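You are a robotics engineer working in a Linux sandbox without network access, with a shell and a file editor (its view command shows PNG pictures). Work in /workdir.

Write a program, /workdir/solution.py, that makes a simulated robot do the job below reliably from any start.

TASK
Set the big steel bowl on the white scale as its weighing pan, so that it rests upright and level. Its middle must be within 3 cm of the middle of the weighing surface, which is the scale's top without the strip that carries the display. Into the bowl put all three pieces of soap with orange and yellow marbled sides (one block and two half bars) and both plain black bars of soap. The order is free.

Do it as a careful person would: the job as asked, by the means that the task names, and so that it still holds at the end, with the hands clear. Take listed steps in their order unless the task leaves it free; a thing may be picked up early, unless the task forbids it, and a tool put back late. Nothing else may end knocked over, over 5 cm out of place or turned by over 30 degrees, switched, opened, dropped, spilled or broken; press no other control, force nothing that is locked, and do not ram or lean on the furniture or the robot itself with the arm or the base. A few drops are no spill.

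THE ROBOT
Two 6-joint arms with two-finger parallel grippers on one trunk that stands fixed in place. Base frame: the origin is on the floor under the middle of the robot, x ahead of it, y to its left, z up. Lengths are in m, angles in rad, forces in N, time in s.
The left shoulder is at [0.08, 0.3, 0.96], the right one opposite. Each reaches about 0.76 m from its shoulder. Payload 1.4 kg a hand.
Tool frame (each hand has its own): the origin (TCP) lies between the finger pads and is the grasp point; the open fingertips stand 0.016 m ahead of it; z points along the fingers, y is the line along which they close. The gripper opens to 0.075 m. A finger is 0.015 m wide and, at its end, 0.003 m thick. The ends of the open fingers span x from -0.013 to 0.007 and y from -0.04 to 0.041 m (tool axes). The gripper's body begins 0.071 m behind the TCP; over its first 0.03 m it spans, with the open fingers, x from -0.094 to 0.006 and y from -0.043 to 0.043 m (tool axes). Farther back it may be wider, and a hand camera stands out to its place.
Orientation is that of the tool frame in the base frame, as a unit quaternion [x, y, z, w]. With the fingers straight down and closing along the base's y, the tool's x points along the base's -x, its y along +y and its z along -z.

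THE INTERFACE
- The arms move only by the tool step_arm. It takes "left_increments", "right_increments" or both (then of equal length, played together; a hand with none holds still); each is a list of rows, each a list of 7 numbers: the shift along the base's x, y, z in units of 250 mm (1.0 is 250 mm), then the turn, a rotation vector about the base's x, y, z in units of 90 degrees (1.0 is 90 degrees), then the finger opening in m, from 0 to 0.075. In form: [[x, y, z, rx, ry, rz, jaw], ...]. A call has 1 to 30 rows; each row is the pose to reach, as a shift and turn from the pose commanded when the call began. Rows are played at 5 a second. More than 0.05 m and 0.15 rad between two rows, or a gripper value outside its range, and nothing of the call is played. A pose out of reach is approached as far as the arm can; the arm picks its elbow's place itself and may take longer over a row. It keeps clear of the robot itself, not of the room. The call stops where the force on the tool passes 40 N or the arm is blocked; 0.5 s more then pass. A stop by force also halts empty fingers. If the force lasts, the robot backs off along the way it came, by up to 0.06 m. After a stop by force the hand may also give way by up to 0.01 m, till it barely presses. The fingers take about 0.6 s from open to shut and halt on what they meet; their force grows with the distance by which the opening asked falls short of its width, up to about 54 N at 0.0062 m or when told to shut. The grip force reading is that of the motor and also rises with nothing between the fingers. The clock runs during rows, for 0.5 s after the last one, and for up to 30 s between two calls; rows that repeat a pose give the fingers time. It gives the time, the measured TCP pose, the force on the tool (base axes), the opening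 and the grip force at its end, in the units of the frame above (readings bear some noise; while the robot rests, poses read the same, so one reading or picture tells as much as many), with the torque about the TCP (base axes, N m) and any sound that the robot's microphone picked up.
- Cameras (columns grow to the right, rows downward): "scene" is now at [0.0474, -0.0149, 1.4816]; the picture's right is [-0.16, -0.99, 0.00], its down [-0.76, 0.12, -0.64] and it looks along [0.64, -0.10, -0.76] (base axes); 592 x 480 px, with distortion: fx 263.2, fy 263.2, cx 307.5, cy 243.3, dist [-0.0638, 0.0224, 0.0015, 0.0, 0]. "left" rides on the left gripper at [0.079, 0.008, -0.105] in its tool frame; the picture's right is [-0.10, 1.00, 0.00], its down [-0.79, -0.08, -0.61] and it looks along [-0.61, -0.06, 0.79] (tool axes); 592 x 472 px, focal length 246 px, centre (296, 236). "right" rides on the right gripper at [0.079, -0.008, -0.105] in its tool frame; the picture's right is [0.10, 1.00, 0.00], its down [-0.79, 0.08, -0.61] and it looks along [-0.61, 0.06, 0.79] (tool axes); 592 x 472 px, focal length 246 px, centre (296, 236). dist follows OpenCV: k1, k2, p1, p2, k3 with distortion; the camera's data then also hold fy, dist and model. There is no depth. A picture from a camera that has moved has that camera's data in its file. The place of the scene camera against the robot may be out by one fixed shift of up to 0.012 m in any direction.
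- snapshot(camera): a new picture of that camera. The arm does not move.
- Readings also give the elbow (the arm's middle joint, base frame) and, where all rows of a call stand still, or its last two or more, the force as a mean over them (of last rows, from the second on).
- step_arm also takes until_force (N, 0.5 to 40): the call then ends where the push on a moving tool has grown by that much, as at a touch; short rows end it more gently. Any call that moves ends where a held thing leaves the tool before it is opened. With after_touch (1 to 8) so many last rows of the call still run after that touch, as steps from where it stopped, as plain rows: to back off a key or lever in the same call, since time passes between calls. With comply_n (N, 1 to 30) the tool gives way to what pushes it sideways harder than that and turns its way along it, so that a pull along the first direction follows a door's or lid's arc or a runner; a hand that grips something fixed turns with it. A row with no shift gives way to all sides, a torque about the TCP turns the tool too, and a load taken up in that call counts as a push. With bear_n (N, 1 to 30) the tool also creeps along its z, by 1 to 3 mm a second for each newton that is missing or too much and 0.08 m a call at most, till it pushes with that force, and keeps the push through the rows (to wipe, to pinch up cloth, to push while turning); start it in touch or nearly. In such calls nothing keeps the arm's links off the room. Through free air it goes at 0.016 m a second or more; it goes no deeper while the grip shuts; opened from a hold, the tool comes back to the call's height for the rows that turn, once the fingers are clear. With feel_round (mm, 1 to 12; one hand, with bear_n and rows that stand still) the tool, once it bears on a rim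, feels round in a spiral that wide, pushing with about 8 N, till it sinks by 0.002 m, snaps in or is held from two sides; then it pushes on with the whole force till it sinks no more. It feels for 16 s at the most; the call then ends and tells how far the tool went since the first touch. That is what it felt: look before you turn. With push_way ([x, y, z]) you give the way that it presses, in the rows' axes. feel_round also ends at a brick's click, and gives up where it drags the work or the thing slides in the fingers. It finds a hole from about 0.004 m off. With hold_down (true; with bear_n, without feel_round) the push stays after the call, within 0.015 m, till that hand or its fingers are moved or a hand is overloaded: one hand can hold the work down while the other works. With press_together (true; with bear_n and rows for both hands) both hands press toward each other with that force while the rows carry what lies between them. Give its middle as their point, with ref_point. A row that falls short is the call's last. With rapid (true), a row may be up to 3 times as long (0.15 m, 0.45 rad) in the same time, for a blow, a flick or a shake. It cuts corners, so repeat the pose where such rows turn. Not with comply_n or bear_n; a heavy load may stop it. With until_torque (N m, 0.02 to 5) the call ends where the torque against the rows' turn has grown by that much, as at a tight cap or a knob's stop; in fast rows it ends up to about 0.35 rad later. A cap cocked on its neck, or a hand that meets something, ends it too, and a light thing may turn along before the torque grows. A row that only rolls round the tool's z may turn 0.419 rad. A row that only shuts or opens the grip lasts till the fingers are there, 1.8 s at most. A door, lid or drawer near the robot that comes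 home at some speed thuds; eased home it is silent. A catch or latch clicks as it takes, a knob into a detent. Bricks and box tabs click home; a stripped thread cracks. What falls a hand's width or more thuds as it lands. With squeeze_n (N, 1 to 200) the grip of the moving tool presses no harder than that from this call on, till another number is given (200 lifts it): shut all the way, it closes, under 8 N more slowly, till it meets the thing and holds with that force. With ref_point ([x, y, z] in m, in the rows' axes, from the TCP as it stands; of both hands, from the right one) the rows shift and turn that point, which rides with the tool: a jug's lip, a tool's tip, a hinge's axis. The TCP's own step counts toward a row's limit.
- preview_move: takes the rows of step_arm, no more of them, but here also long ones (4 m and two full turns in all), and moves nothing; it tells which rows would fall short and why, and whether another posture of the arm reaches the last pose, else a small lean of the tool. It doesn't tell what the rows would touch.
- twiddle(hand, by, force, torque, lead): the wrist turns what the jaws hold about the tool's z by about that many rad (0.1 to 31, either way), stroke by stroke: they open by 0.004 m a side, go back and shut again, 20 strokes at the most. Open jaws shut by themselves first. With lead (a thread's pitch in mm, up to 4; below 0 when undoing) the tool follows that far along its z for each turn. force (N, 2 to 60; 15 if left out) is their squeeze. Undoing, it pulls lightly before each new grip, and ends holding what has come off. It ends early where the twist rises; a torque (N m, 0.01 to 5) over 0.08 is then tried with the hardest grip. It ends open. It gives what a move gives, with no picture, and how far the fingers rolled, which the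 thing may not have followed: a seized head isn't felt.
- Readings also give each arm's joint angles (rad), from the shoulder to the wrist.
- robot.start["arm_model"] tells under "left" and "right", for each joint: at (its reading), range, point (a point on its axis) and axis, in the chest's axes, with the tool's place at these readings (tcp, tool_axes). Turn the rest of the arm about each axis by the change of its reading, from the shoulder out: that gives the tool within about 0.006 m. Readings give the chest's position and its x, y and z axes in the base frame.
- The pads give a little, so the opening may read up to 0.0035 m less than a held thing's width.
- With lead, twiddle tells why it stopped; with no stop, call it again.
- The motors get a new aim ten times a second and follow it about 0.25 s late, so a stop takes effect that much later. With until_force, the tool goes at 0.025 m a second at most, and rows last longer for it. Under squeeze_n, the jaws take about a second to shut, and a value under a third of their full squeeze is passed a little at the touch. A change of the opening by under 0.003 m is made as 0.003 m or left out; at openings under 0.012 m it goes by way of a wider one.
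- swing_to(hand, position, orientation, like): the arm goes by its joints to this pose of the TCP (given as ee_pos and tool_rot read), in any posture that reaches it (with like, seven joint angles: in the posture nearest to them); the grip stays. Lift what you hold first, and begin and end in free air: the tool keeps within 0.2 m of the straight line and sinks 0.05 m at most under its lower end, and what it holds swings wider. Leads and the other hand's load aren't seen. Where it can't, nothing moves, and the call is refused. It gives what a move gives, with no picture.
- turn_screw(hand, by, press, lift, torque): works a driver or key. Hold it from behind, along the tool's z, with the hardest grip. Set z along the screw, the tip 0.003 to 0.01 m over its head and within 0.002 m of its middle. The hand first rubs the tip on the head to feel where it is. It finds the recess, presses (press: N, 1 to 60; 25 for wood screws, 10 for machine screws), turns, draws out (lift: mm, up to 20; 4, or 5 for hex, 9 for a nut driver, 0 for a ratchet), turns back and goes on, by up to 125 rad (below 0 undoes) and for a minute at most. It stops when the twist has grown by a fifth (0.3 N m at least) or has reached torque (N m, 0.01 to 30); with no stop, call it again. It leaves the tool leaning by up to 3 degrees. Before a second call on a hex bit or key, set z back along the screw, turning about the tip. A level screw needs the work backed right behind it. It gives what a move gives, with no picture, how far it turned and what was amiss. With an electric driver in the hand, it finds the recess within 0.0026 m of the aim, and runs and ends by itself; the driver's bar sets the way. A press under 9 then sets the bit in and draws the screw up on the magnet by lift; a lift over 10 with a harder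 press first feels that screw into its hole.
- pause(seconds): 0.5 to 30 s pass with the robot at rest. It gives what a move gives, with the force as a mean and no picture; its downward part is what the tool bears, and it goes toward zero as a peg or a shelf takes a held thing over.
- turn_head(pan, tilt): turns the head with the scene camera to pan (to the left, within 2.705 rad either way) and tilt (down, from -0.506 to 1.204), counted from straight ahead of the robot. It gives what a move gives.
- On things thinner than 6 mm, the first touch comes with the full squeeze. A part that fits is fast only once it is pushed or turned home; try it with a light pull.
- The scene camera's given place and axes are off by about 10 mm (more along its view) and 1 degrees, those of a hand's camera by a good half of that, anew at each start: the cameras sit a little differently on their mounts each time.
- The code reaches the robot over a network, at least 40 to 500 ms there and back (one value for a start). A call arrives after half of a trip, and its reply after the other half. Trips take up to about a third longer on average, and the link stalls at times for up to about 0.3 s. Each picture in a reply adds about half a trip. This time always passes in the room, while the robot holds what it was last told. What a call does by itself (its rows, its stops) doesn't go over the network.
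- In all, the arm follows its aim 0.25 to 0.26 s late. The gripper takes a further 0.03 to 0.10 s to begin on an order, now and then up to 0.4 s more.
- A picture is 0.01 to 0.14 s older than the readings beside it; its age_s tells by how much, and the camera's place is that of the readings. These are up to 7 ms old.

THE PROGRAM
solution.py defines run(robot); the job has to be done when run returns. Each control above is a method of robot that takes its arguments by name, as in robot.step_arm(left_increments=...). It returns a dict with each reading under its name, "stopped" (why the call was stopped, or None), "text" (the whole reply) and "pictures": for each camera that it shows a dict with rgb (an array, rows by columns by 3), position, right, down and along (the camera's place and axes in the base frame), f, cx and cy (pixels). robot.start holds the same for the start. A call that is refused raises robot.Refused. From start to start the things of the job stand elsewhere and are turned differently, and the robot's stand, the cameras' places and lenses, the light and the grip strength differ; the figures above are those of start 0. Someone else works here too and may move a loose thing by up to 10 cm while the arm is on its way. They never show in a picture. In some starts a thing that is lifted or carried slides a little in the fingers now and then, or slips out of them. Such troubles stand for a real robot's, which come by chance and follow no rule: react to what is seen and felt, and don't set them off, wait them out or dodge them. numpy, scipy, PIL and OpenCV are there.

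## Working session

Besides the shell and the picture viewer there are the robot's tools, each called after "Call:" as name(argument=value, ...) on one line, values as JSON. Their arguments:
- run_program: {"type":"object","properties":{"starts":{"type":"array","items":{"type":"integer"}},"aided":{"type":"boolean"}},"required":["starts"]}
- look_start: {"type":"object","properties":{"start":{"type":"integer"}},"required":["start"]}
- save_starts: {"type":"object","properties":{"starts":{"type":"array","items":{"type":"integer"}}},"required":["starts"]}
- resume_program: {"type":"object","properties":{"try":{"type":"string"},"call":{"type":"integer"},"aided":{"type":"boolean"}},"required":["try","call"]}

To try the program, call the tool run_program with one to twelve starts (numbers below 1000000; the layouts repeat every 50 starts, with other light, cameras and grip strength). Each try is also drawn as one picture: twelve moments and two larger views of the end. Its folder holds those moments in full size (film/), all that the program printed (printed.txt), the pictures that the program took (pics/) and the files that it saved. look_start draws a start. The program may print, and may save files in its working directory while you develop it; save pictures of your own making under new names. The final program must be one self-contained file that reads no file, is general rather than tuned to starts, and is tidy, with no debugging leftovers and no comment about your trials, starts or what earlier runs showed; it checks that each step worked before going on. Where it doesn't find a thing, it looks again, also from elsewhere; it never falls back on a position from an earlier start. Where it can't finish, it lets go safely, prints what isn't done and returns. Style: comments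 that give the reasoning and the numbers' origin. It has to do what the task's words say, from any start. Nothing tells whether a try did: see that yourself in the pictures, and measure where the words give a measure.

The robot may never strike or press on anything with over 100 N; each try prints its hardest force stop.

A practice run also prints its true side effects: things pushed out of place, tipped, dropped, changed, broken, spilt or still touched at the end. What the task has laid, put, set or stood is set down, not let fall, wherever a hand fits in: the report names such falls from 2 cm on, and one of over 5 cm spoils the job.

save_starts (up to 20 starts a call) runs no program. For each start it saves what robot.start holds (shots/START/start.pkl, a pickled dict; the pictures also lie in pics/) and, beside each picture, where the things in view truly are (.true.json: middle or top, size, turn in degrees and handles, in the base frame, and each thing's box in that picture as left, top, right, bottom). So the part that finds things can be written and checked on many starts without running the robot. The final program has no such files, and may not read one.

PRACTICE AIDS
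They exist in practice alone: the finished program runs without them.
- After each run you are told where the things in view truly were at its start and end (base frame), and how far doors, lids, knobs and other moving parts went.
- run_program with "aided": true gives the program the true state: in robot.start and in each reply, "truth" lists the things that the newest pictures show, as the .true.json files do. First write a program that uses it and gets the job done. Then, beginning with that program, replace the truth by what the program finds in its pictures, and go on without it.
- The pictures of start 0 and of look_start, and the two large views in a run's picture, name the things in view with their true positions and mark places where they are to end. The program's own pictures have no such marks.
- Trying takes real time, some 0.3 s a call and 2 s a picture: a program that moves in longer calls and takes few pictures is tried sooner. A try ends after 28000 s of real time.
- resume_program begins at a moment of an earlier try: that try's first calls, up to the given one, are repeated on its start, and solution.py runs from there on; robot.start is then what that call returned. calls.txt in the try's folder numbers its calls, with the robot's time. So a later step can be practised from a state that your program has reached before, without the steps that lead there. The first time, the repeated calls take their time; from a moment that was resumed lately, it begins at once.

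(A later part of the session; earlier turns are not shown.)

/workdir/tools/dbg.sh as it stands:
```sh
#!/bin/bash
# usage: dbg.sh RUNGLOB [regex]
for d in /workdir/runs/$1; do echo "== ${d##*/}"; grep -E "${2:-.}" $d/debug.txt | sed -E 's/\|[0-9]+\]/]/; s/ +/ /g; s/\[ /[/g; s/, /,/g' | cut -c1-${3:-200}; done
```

Call:
run_program(starts=[111,112,113,115,116,117,118,119,120,121], aided=true)

```text
start 111: the program ran to its end; ended at 433 s after 269 calls; force stops 0; side effects: none; picture: runs/038_start111/film.png
truly, at the start (base frame, m): steel mixing bowl middle [0.559, -0.339, 0.922], turned 12.0 degrees; kitchen scale pan top [0.562, -0.08, 0.878], turned 90.0 degrees; marbled soap half bar middle [0.496, 0.21, 0.916], turned -90.0 degrees; marbled soap half bar middle [0.495, 0.209, 0.879], turned -90.0 degrees; marbled soap bar middle [0.496, 0.314, 0.904], turned -82.0 degrees; tar soap bar middle [0.54, 0.067, 0.9], turned -90.0 degrees; tar soap bar middle [0.536, 0.061, 0.873], turned -90.0 degrees; clay soap bar middle [0.558, 0.364, 0.893], turned -90.0 degrees; plain soap bar middle [0.577, 0.241, 0.873], turned -90.0 degrees; plain soap bar middle [0.577, 0.24, 0.9], turned -90.0 degrees; clay soap bar middle [0.58, 0.364, 0.893], turned -90.0 degrees; plain soap bar middle [0.579, 0.223, 0.929], turned -90.0 degrees; rose soap bar middle [0.602, 0.365, 0.893], turned -90.0 degrees; rose soap bar middle [0.622, 0.364, 0.892], turned -90.0 degrees; sage soap bar middle [0.645, 0.26, 0.893], turned -90.0 degrees; rose soap bar middle [0.645, 0.364, 0.892], turned -90.0 degrees
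truly, at the end (base frame, m): steel mixing bowl middle [0.563, -0.067, 0.94], turned 12.0 degrees; marbled soap half bar middle [0.543, -0.09, 0.906], turned 163.0 degrees; marbled soap half bar middle [0.596, -0.041, 0.915], turned 153.0 degrees; marbled soap bar middle [0.563, -0.066, 0.898], turned 56.0 degrees; tar soap bar middle [0.555, -0.069, 0.936], turned -45.0 degrees; tar soap bar middle [0.591, -0.018, 0.938], turned -33.0 degrees; clay soap bar middle [0.558, 0.364, 0.893], turned -90.0 degrees; clay soap bar middle [0.58, 0.364, 0.893], turned -90.0 degrees; rose soap bar middle [0.602, 0.365, 0.893], turned -90.0 degrees; rose soap bar middle [0.622, 0.364, 0.892], turned -90.0 degrees; plain soap bar middle [0.579, 0.226, 0.929], turned -90.0 degrees
truly, parts that move: press lever turns from 0 (shut) to 90 (open) degrees: -0 at the start, -0 to -0 on the way, -0 at the end; press ram slides from 0 (shut) to 38 (open) mm: -0 at the start, -0 to -0 on the way, -0 at the end; kitchen scale tare button slides from 0 (shut) to 2 (open) mm: -0 at the start, -0 to -0 on the way, -0 at the end
The bowl stands on the scale with all five pieces of soap in it.

start 112: the program ran to its end; ended at 508 s after 307 calls; force stops 0; side effects: none; picture: runs/038_start112/film.png
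truly, at the start (base frame, m): steel mixing bowl middle [0.591, -0.272, 0.922], turned 88.0 degrees; kitchen scale pan top [0.562, -0.03, 0.878], turned 90.0 degrees; marbled soap half bar middle [0.496, 0.26, 0.916], turned -90.0 degrees; marbled soap half bar middle [0.495, 0.259, 0.879], turned -90.0 degrees; marbled soap bar middle [0.482, 0.402, 0.904], turned 48.0 degrees; tar soap bar middle [0.54, 0.117, 0.9], turned -90.0 degrees; tar soap bar middle [0.536, 0.111, 0.873], turned -90.0 degrees; plain soap bar middle [0.577, 0.291, 0.873], turned -90.0 degrees; plain soap bar middle [0.577, 0.29, 0.9], turned -90.0 degrees; plain soap bar middle [0.579, 0.273, 0.929], turned -90.0 degrees; clay soap bar middle [0.58, 0.414, 0.893], turned -90.0 degrees; rose soap bar middle [0.602, 0.415, 0.893], turned -90.0 degrees; rose soap bar middle [0.622, 0.414, 0.892], turned -90.0 degrees; sage soap bar middle [0.645, 0.31, 0.893], turned -90.0 degrees; charcoal soap bar middle [0.629, 0.199, 0.893], turned -90.0 degrees; rose soap bar middle [0.645, 0.414, 0.892], turned -90.0 degrees
truly, at the end (base frame, m): steel mixing bowl middle [0.561, -0.025, 0.94], turned 91.0 degrees; marbled soap half bar middle [0.539, -0.048, 0.907], turned 162.0 degrees; marbled soap half bar middle [0.578, 0.005, 0.912], turned 164.0 degrees; marbled soap bar middle [0.558, -0.023, 0.898], turned 54.0 degrees; tar soap bar middle [0.549, -0.032, 0.937], turned -33.0 degrees; tar soap bar middle [0.603, 0.011, 0.938], turned -41.0 degrees; clay soap bar middle [0.558, 0.414, 0.893], turned -90.0 degrees; clay soap bar middle [0.58, 0.414, 0.893], turned -90.0 degrees; rose soap bar middle [0.602, 0.415, 0.893], turned -90.0 degrees; plain soap bar middle [0.579, 0.274, 0.929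], turned -90.0 degrees; plain soap bar middle [0.577, 0.29, 0.9], turned -90.0 degrees; rose soap bar middle [0.622, 0.414, 0.892], turned -90.0 degrees; plain soap bar middle [0.577, 0.291, 0.873], turned -90.0 degrees; rose soap bar middle [0.645, 0.414, 0.892], turned -90.0 degrees
truly, parts that move: press lever turns from 0 (shut) to 90 (open) degrees: -0 at the start, -0 to -0 on the way, -0 at the end; press ram slides from 0 (shut) to 38 (open) mm: -0 at the start, -0 to -0 on the way, -0 at the end; kitchen scale tare button slides from 0 (shut) to 2 (open) mm: -0 at the start, -0 to -0 on the way, -0 at the end
Looking again, because the bowl is not where it was seen.
The bowl stands on the scale with all five pieces of soap in it.

start 113: the program ran to its end; ended at 449 s after 297 calls; force stops 0; side effects: none; picture: runs/038_start113/film.png
truly, at the start (base frame, m): steel mixing bowl middle [0.562, -0.322, 0.922], turned -175.0 degrees; kitchen scale pan top [0.562, -0.08, 0.878], turned 90.0 degrees; marbled soap half bar middle [0.496, 0.21, 0.916], turned -90.0 degrees; marbled soap half bar middle [0.495, 0.209, 0.879], turned -90.0 degrees; marbled soap bar middle [0.476, 0.309, 0.904], turned 133.0 degrees; tar soap bar middle [0.54, 0.067, 0.9], turned -90.0 degrees; tar soap bar middle [0.536, 0.061, 0.873], turned -90.0 degrees; clay soap bar middle [0.558, 0.364, 0.893], turned -90.0 degrees; plain soap bar middle [0.577, 0.241, 0.873], turned -90.0 degrees; plain soap bar middle [0.577, 0.24, 0.9], turned -90.0 degrees; clay soap bar middle [0.58, 0.364, 0.893], turned -90.0 degrees; plain soap bar middle [0.579, 0.223, 0.929], turned -90.0 degrees; rose soap bar middle [0.602, 0.365, 0.893], turned -90.0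 degrees; rose soap bar middle [0.622, 0.364, 0.892], turned -90.0 degrees; sage soap bar middle [0.645, 0.26, 0.893], turned -90.0 degrees; rose soap bar middle [0.645, 0.364, 0.892], turned -90.0 degrees
truly, at the end (base frame, m): steel mixing bowl middle [0.552, -0.076, 0.94], turned -172.0 degrees; marbled soap half bar middle [0.534, -0.1, 0.905], turned 165.0 degrees; marbled soap half bar middle [0.574, -0.05, 0.911], turned 167.0 degrees; marbled soap bar middle [0.548, -0.068, 0.904], turned -122.0 degrees; tar soap bar middle [0.543, -0.08, 0.941], turned -51.0 degrees; tar soap bar middle [0.534, -0.076, 0.968], turned -33.0 degrees; clay soap bar middle [0.558, 0.364, 0.893], turned -90.0 degrees; clay soap bar middle [0.58, 0.364, 0.893], turned -90.0 degrees; rose soap bar middle [0.602, 0.365, 0.893], turned -90.0 degrees; rose soap bar middle [0.622, 0.364, 0.892], turned -90.0 degrees; plain soap bar middle [0.579, 0.223, 0.929], turned -90.0 degrees; plain soap bar middle [0.577, 0.24, 0.9], turned -90.0 degrees; rose soap bar middle [0.645, 0.364, 0.892], turned -90.0 degrees
truly, parts that move: press lever turns from 0 (shut) to 90 (open) degrees: -0 at the start, -0 to -0 on the way, -0 at the end; press ram slides from 0 (shut) to 38 (open) mm: -0 at the start, -0 to -0 on the way, -0 at the end; kitchen scale tare button slides from 0 (shut) to 2 (open) mm: -0 at the start, -0 to -0 on the way, -0 at the end
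The bowl stands on the scale with all five pieces of soap in it.

start 115: the program ran to its end; ended at 470 s after 265 calls; force stops 0; side effects: none; picture: runs/038_start115/film.png
truly, at the start (base frame, m): steel mixing bowl middle [0.615, -0.388, 0.922], turned -168.0 degrees; kitchen scale pan top [0.612, -0.03, 0.878], turned 90.0 degrees; marbled soap half bar middle [0.546, 0.26, 0.916], turned -90.0 degrees; marbled soap half bar middle [0.545, 0.259, 0.879], turned -90.0 degrees; marbled soap bar middle [0.526, 0.391, 0.904], turned -126.0 degrees; tar soap bar middle [0.59, 0.117, 0.9], turned -90.0 degrees; tar soap bar middle [0.586, 0.111, 0.873], turned -90.0 degrees; plain soap bar middle [0.627, 0.291, 0.873], turned -90.0 degrees; plain soap bar middle [0.627, 0.29, 0.9], turned -90.0 degrees; plain soap bar middle [0.629, 0.273, 0.929], turned -90.0 degrees; clay soap bar middle [0.608, 0.414, 0.893], turned -90.0 degrees; clay soap bar middle [0.63, 0.414, 0.893], turned -90.0 degrees; rose soap bar middle [0.652, 0.415, 0.893], turned -90.0 degrees; rose soap bar middle [0.672, 0.414, 0.892], turned -90.0 degrees; sage soap bar middle [0.695, 0.31, 0.893], turned -90.0 degrees; charcoal soap bar middle [0.679, 0.199, 0.893], turned -90.0 degrees
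truly, at the end (base frame, m): steel mixing bowl middle [0.595, -0.027, 0.94], turned -151.0 degrees; marbled soap half bar middle [0.581, -0.049, 0.903], turned 166.0 degrees; marbled soap half bar middle [0.626, 0.014, 0.912], turned 163.0 degrees; marbled soap bar middle [0.599, -0.02, 0.901], turned -122.0 degrees; tar soap bar middle [0.591, -0.032, 0.933], turned -31.0 degrees; tar soap bar middle [0.615, 0.004, 0.955], turned -26.0 degrees; clay soap bar middle [0.608, 0.414, 0.893], turned -90.0 degrees; clay soap bar middle [0.63, 0.414, 0.893], turned -90.0 degrees
truly, parts that move: press ram slides from 0 (shut) to 38 (open) mm: -0 at the start, -0 to -0 on the way, -0 at the end; press lever turns from 0 (shut) to 90 (open) degrees: -0 at the start, -0 to -0 on the way, -0 at the end; kitchen scale tare button slides from 0 (shut) to 2 (open) mm: -0 at the start, -0 to -0 on the way, -0 at the end
The bowl stands on the scale with all five pieces of soap in it.

start 116: the program ran to its end; ended at 445 s after 285 calls; force stops 0; side effects: none; picture: runs/038_start116/film.png
truly, at the start (base frame, m): steel mixing bowl middle [0.514, -0.351, 0.922], turned 110.0 degrees; kitchen scale pan top [0.512, -0.08, 0.878], turned 90.0 degrees; marbled soap half bar middle [0.446, 0.21, 0.916], turned -90.0 degrees; marbled soap half bar middle [0.445, 0.209, 0.879], turned -90.0 degrees; marbled soap bar middle [0.425, 0.301, 0.904], turned 103.0 degrees; tar soap bar middle [0.49, 0.067, 0.9], turned -90.0 degrees; tar soap bar middle [0.486, 0.061, 0.873], turned -90.0 degrees; clay soap bar middle [0.508, 0.364, 0.893], turned -90.0 degrees; plain soap bar middle [0.527, 0.241, 0.873], turned -90.0 degrees; plain soap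 bar middle [0.527, 0.24, 0.9], turned -90.0 degrees; clay soap bar middle [0.53, 0.364, 0.893], turned -90.0 degrees; plain soap bar middle [0.529, 0.223, 0.929], turned -90.0 degrees; rose soap bar middle [0.552, 0.365, 0.893], turned -90.0 degrees; rose soap bar middle [0.572, 0.364, 0.892], turned -90.0 degrees; sage soap bar middle [0.595, 0.26, 0.893], turned -90.0 degrees; rose soap bar middle [0.595, 0.364, 0.892], turned -90.0 degrees
truly, at the end (base frame, m): steel mixing bowl middle [0.514, -0.076, 0.94], turned 110.0 degrees; marbled soap half bar middle [0.498, -0.09, 0.9], turned 148.0 degrees; marbled soap half bar middle [0.558, -0.035, 0.92], turned 140.0 degrees; marbled soap bar middle [0.525, -0.066, 0.901], turned -144.0 degrees; tar soap bar middle [0.521, -0.066, 0.931], turned -46.0 degrees; tar soap bar middle [0.549, -0.054, 0.958], turned -46.0 degrees; clay soap bar middle [0.508, 0.364, 0.893], turned -90.0 degrees; clay soap bar middle [0.53, 0.364, 0.893], turned -90.0 degrees; rose soap bar middle [0.552, 0.365, 0.893], turned -90.0 degrees; rose soap bar middle [0.572, 0.364, 0.892], turned -90.0 degrees; rose soap bar middle [0.595, 0.364, 0.892], turned -90.0 degrees; plain soap bar middle [0.529, 0.223, 0.929], turned -90.0 degrees; plain soap bar middle [0.527, 0.24, 0.9], turned -90.0 degrees; plain soap bar middle [0.527, 0.241, 0.873], turned -90.0 degrees; rose soap bar middle [0.621, 0.365, 0.893], turned -90.0 degrees
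truly, parts that move: press lever turns from 0 (shut) to 90 (open) degrees: -0 at the start, -0 to -0 on the way, -0 at the end; press ram slides from 0 (shut) to 38 (open) mm: -0 at the start, -0 to -0 on the way, -0 at the end; kitchen scale tare button slides from 0 (shut) to 2 (open) mm: -0 at the start, -0 to -0 on the way, -0 at the end
The bowl stands on the scale with all five pieces of soap in it.

start 117: the program ran to its end; ended at 438 s after 294 calls; force stops 0; side effects: none; picture: runs/038_start117/film.png
truly, at the start (base frame, m): steel mixing bowl middle [0.64, -0.31, 0.922], turned -90.0 degrees; kitchen scale pan top [0.612, -0.08, 0.878], turned 90.0 degrees; marbled soap half bar middle [0.546, 0.21, 0.916], turned -90.0 degrees; marbled soap half bar middle [0.545, 0.209, 0.879], turned -90.0 degrees; marbled soap bar middle [0.534, 0.304, 0.904], turned 164.0 degrees; tar soap bar middle [0.59, 0.067, 0.9], turned -90.0 degrees; tar soap bar middle [0.586, 0.061, 0.873], turned -90.0 degrees; clay soap bar middle [0.608, 0.364, 0.893], turned -90.0 degrees; plain soap bar middle [0.627, 0.241, 0.873], turned -90.0 degrees; plain soap bar middle [0.627, 0.24, 0.9], turned -90.0 degrees; clay soap bar middle [0.63, 0.364, 0.893], turned -90.0 degrees; plain soap bar middle [0.629, 0.223, 0.929], turned -90.0 degrees; rose soap bar middle [0.652, 0.365, 0.893], turned -90.0 degrees; rose soap bar middle [0.672, 0.364, 0.892], turned -90.0 degrees; sage soap bar middle [0.695, 0.26, 0.893], turned -90.0 degrees; rose soap bar middle [0.695, 0.364, 0.892], turned -90.0 degrees
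truly, at the end (base frame, m): steel mixing bowl middle [0.605, -0.072, 0.94], turned -88.0 degrees; marbled soap half bar middle [0.59, -0.11, 0.912], turned 164.0 degrees; marbled soap half bar middle [0.617, -0.054, 0.903], turned 165.0 degrees; marbled soap bar middle [0.6, -0.076, 0.902], turned 56.0 degrees; tar soap bar middle [0.602, -0.069, 0.939], turned -35.0 degrees; tar soap bar middle [0.598, -0.069, 0.966], turned -33.0 degrees; clay soap bar middle [0.608, 0.364, 0.893], turned -90.0 degrees; clay soap bar middle [0.63, 0.364, 0.893], turned -90.0 degrees; rose soap bar middle [0.652, 0.365, 0.893], turned -90.0 degrees
truly, parts that move: kitchen scale tare button slides from 0 (shut) to 2 (open) mm: -0 at the start, -0 to -0 on the way, -0 at the end; press lever turns from 0 (shut) to 90 (open) degrees: -0 at the start, -0 to -0 on the way, -0 at the end; press ram slides from 0 (shut) to 38 (open) mm: -0 at the start, -0 to -0 on the way, -0 at the end
The bowl stands on the scale with all five pieces of soap in it.

start 118: the program ran to its end; ended at 435 s after 279 calls; force stops 0; side effects: none; picture: runs/038_start118/film.png
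truly, at the start (base frame, m): steel mixing bowl middle [0.568, -0.379, 0.922], turned -88.0 degrees; kitchen scale pan top [0.562, -0.08, 0.878], turned 90.0 degrees; marbled soap half bar middle [0.496, 0.21, 0.916], turned -90.0 degrees; marbled soap half bar middle [0.495, 0.209, 0.879], turned -90.0 degrees; marbled soap bar middle [0.492, 0.369, 0.904], turned 178.0 degrees; tar soap bar middle [0.54, 0.067, 0.9], turned -90.0 degrees; tar soap bar middle [0.536, 0.061, 0.873], turned -90.0 degrees; clay soap bar middle [0.558, 0.364, 0.893], turned -90.0 degrees; plain soap bar middle [0.577, 0.241, 0.873], turned -90.0 degrees; plain soap bar middle [0.577, 0.24, 0.9], turned -90.0 degrees; clay soap bar middle [0.58, 0.364, 0.893], turned -90.0 degrees; plain soap bar middle [0.579, 0.223, 0.929], turned -90.0 degrees; rose soap bar middle [0.602, 0.365, 0.893], turned -90.0 degrees; rose soap bar middle [0.622, 0.364, 0.892], turned -90.0 degrees; sage soap bar middle [0.645, 0.26, 0.893], turned -90.0 degrees; rose soap bar middle [0.645, 0.364, 0.892], turned -90.0 degrees
truly, at the end (base frame, m): steel mixing bowl middle [0.559, -0.07, 0.94], turned -89.0 degrees; marbled soap half bar middle [0.54, -0.093, 0.904], turned 162.0 degrees; marbled soap half bar middle [0.575, -0.046, 0.908], turned 163.0 degrees; marbled soap bar middle [0.555, -0.065, 0.902], turned 54.0 degrees; tar soap bar middle [0.549, -0.075, 0.939], turned -28.0 degrees; tar soap bar middle [0.59, -0.033, 0.935], turned -37.0 degrees; clay soap bar middle [0.558, 0.364, 0.893], turned -90.0 degrees; clay soap bar middle [0.58, 0.364, 0.893], turned -90.0 degrees; rose soap bar middle [0.602, 0.365, 0.893], turned -90.0 degrees; rose soap bar middle [0.622, 0.364, 0.892],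 turned -90.0 degrees; plain soap bar middle [0.579, 0.227, 0.929], turned -91.0 degrees; plain soap bar middle [0.577, 0.241, 0.9], turned -90.0 degrees; rose soap bar middle [0.645, 0.364, 0.892], turned -90.0 degrees
truly, parts that move: press lever turns from 0 (shut) to 90 (open) degrees: -0 at the start, -0 to -0 on the way, -0 at the end; press ram slides from 0 (shut) to 38 (open) mm: -0 at the start, -0 to -0 on the way, -0 at the end; kitchen scale tare button slides from 0 (shut) to 2 (open) mm: -0 at the start, -0 to -0 on the way, -0 at the end
The bowl stands on the scale with all five pieces of soap in it.

start 119: the program ran to its end; ended at 486 s after 283 calls; force stops 0; side effects: none; picture: runs/038_start119/film.png
truly, at the start (base frame, m): steel mixing bowl middle [0.59, -0.26, 0.922], turned -90.0 degrees; kitchen scale pan top [0.562, -0.03, 0.878], turned 90.0 degrees; marbled soap half bar middle [0.496, 0.26, 0.916], turned -90.0 degrees; marbled soap half bar middle [0.495, 0.259, 0.879], turned -90.0 degrees; marbled soap bar middle [0.486, 0.41, 0.904], turned 66.0 degrees; tar soap bar middle [0.54, 0.117, 0.9], turned -90.0 degrees; tar soap bar middle [0.536, 0.111, 0.873], turned -90.0 degrees; plain soap bar middle [0.577, 0.291, 0.873], turned -90.0 degrees; plain soap bar middle [0.577, 0.29, 0.9], turned -90.0 degrees; plain soap bar middle [0.579, 0.273, 0.929], turned -90.0 degrees; clay soap bar middle [0.58, 0.414, 0.893], turned -90.0 degrees; rose soap bar middle [0.602, 0.415, 0.893], turned -90.0 degrees; rose soap bar middle [0.622, 0.414, 0.892], turned -90.0 degrees; charcoal soap bar middle [0.629, 0.199, 0.893], turned -90.0 degrees; sage soap bar middle [0.645, 0.31, 0.893], turned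 -90.0 degrees; rose soap bar middle [0.645, 0.414, 0.892], turned -90.0 degrees
truly, at the end (base frame, m): steel mixing bowl middle [0.564, -0.02, 0.94], turned -91.0 degrees; marbled soap half bar middle [0.542, -0.037, 0.904], turned 151.0 degrees; marbled soap half bar middle [0.591, 0.012, 0.914], turned 151.0 degrees; marbled soap bar middle [0.567, -0.017, 0.898], turned 43.0 degrees; tar soap bar middle [0.553, -0.03, 0.935], turned -34.0 degrees; tar soap bar middle [0.592, 0.031, 0.94], turned -38.0 degrees; clay soap bar middle [0.558, 0.414, 0.893], turned -90.0 degrees; clay soap bar middle [0.58, 0.414, 0.893], turned -90.0 degrees; rose soap bar middle [0.602, 0.415, 0.893], turned -90.0 degrees; rose soap bar middle [0.622, 0.414, 0.892], turned -90.0 degrees; plain soap bar middle [0.579, 0.274, 0.929], turned -90.0 degrees; plain soap bar middle [0.577, 0.29, 0.9], turned -90.0 degrees
truly, parts that move: press lever turns from 0 (shut) to 90 (open) degrees: -0 at the start, -0 to -0 on the way, -0 at the end; press ram slides from 0 (shut) to 38 (open) mm: -0 at the start, -0 to -0 on the way, -0 at the end; kitchen scale tare button slides from 0 (shut) to 2 (open) mm: -0 at the start, -0 to -0 on the way, -0 at the end
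The bowl stands on the scale with all five pieces of soap in it.

start 120: the program ran to its end; ended at 496 s after 312 calls; force stops 0; side effects: none; picture: runs/038_start120/film.png
truly, at the start (base frame, m): steel mixing bowl middle [0.617, -0.443, 0.922], turned -167.0 degrees; kitchen scale pan top [0.612, -0.13, 0.878], turned 90.0 degrees; marbled soap half bar middle [0.546, 0.16, 0.916], turned -90.0 degrees; marbled soap half bar middle [0.545, 0.159, 0.879], turned -90.0 degrees; marbled soap bar middle [0.54, 0.308, 0.904], turned 50.0 degrees; tar soap bar middle [0.59, 0.017, 0.9], turned -90.0 degrees; tar soap bar middle [0.586, 0.011, 0.873], turned -90.0 degrees; clay soap bar middle [0.608, 0.314, 0.893], turned -90.0 degrees; clay soap bar middle [0.63, 0.314, 0.893], turned -90.0 degrees; plain soap bar middle [0.627, 0.191, 0.873], turned -90.0 degrees; plain soap bar middle [0.627, 0.19, 0.9], turned -90.0 degrees; rose soap bar middle [0.652, 0.315, 0.893], turned -90.0 degrees; plain soap bar middle [0.629, 0.173, 0.929], turned -90.0 degrees; rose soap bar middle [0.672, 0.314, 0.892], turned -90.0 degrees; rose soap bar middle [0.695, 0.314, 0.892], turned -90.0 degrees; sage soap bar middle [0.695, 0.21, 0.893], turned -90.0 degrees
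truly, at the end (base frame, m): steel mixing bowl middle [0.592, -0.124, 0.94], turned -153.0 degrees; marbled soap half bar middle [0.572, -0.118, 0.897], turned 75.0 degrees; marbled soap half bar middle [0.569, -0.174, 0.925], turned 168.0 degrees; marbled soap bar middle [0.607, -0.127, 0.904], turned -13.0 degrees; tar soap bar middle [0.607, -0.127, 0.938], turned -35.0 degrees; tar soap bar middle [0.588, -0.126, 0.962], turned -46.0 degrees; clay soap bar middle [0.608, 0.314, 0.893], turned -90.0 degrees; clay soap bar middle [0.63, 0.314, 0.893], turned -90.0 degrees
truly, parts that move: kitchen scale tare button slides from 0 (shut) to 2 (open) mm: -0 at the start, -0 to -0 on the way, -0 at the end; press ram slides from 0 (shut) to 38 (open) mm: -0 at the start, -0 to -0 on the way, -0 at the end; press lever turns from 0 (shut) to 90 (open) degrees: -0 at the start, -0 to -0 on the way, -0 at the end
The bowl stands on the scale with all five pieces of soap in it.

start 121: the program ran to its end; ended at 527 s after 297 calls; force stops 0; side effects: none; picture: runs/038_start121/film.png
truly, at the start (base frame, m): steel mixing bowl middle [0.586, -0.374, 0.922], turned 0.0 degrees; kitchen scale pan top [0.562, -0.13, 0.878], turned 90.0 degrees; marbled soap half bar middle [0.496, 0.16, 0.916], turned -90.0 degrees; marbled soap half bar middle [0.495, 0.159, 0.879], turned -90.0 degrees; marbled soap bar middle [0.495, 0.282, 0.904], turned -42.0 degrees; tar soap bar middle [0.54, 0.017, 0.9], turned -90.0 degrees; tar soap bar middle [0.536, 0.011, 0.873], turned -90.0 degrees; clay soap bar middle [0.558, 0.314, 0.893], turned -90.0 degrees; clay soap bar middle [0.58, 0.314, 0.893], turned -90.0 degrees; plain soap bar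 middle [0.577, 0.191, 0.873], turned -90.0 degrees; plain soap bar middle [0.577, 0.19, 0.9], turned -90.0 degrees; rose soap bar middle [0.602, 0.315, 0.893], turned -90.0 degrees; plain soap bar middle [0.579, 0.173, 0.929], turned -90.0 degrees; rose soap bar middle [0.622, 0.314, 0.892], turned -90.0 degrees; kitchen scale middle [0.58, -0.13, 0.869], turned 90.0 degrees; rose soap bar middle [0.645, 0.314, 0.892], turned -90.0 degrees
truly, at the end (base frame, m): steel mixing bowl middle [0.546, -0.13, 0.94], turned 6.0 degrees; marbled soap half bar middle [0.528, -0.179, 0.922], turned -161.0 degrees; marbled soap bar middle [0.548, -0.129, 0.904], turned -116.0 degrees; tar soap bar middle [0.527, -0.149, 0.949], turned -32.0 degrees; tar soap bar middle [0.524, -0.107, 0.98], turned -45.0 degrees; clay soap bar middle [0.558, 0.314, 0.893], turned -90.0 degrees; clay soap bar middle [0.58, 0.314, 0.893], turned -90.0 degrees
truly, parts that move: kitchen scale tare button slides from 0 (shut) to 2 (open) mm: -0 at the start, -0 to -0 on the way, -0 at the end; press lever turns from 0 (shut) to 90 (open) degrees: -0 at the start, -0 to -0 on the way, -0 at the end; press ram slides from 0 (shut) to 38 (open) mm: -0 at the start, -0 to -0 on the way, -0 at the end
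Looking again, because the marbled block is not where it was seen.
The bowl stands on the scale with all five pieces of soap in it.
```

```bash
cd /workdir; tools/dbg.sh 038_start121 "SETBACK|SURVEY|truth|STUDY|released" 230; tools/dbg.sh '038_*' "END" | paste - - 
```

```text
== 038_start121
[4] SURVEY pan [558 -144 878] yaw -0.2 front -112 pile 0 bowl [26 -246 -18] lack[-21,143,874]90/27 lack[-21,143,900]90/27 half[-64,291,879]72/37 half[-64,291,916]72/37 ed b[-64,414,904]73/88
[4] truth steb[586,-374,922](0,0) kit [562,-130,878](90,None) marh[496,160,916](-90,0) marh[495,159,879](-90,0) marb[495,282,904](-42,0) tarr[540,17,900](-90,0) tarr[536,11,873](-90,0)
[52] peek released ('ste',[546,-130,940],6.0,0)
[56] SURVEY pile 0 bowl [-13 0 0] lack[-21,144,874]89/27 lack[-21,144,900]89/27 half[-64,291,879]70/37 half[-64,291,916]70/37 ed b[-64,414,904]73/88
[56] truth steb[546,-130,940](6,0) kit [562,-130,878](90,None) marh[496,160,916](-90,0) marh[495,159,879](-90,0) marb[495,282,904](-42,0) tarr[540,17,900](-90,0) tarr[536,11,873](-90,0)
[62] SETBACK the marbled block is not where it was seen ['transfer','pick','sight_piece','accept'] [[485,246,994],[253,-501,1107]]
[67] SURVEY pile 0 bowl [-13 0 0] lack[-21,144,874]89/27 lack[-21,144,900]89/27 half[-64,291,879]72/37 half[-64,291,916]72/37 ed b[-58,384,904]74/88
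[67] truth steb[546,-130,940](6,0) kit [562,-130,878](90,None) marh[496,160,916](-90,0) marh[495,159,879](-90,0) marb[500,251,904](-39,0) tarr[540,17,900](-90,0) tarr[536,11,873](-90,0)
[72] STUDY 0.57 [-59 384 904] abs [499 240 904] size [42 35 88] yaw 75 tilt 0.0 shift [4 0 1] true [('marbled soap b',[500,251,904],-39.0,0)]
[113] peek released ('mar',[23,23,52],-111.0,43)
[119] SURVEY pile 1 bowl [-13 0 0] lack[-21,145,874]89/27 lack[-21,145,900]89/27 half[-64,291,879]71/37 half[-64,291,916]71/37
[157] peek released ('mar',[29,23,53],-145.0,92)
[163] SURVEY pile 2 bowl [-13 0 0] lack[-21,144,874]89/27 lack[-21,144,900]89/27 half[-63,291,878]70/37
[200] peek released ('mar',[-19,-49,45],-162.0,30)
[206] SURVEY pile 3 bowl [-13 0 0] lack[-21,145,874]89/27 lack[-21,145,900]89/27
[244] peek released ('tar',[-19,-19,71],-33.0,22)
[250] SURVEY pile 4 bowl [-13 -1 0] lack[-23,143,874]90/27
[291] peek released ('tar',[-22,23,102],-45.0,16)
[297] SURVEY pile 5 bowl [-13 -1 0] 
[297] truth steb[546,-130,940](6,0) marh[528,-179,922](-161,30) marb[548,-129,904](-116,90) tarr[527,-149,949](-32,22) tarr[524,-107,980](-45,16)
== 038_start111	[269] END cpu 86
== 038_start112	[307] END cpu 99
== 038_start113	[297] END cpu 92
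== 038_start115	[265] END cpu 90
== 038_start116	[285] END cpu 91
== 038_start117	[294] END cpu 94
== 038_start118	[279] END cpu 96
== 038_start119	[283] END cpu 97
== 038_start120	[312] END cpu 90
== 038_start121	[297] END cpu 133
```

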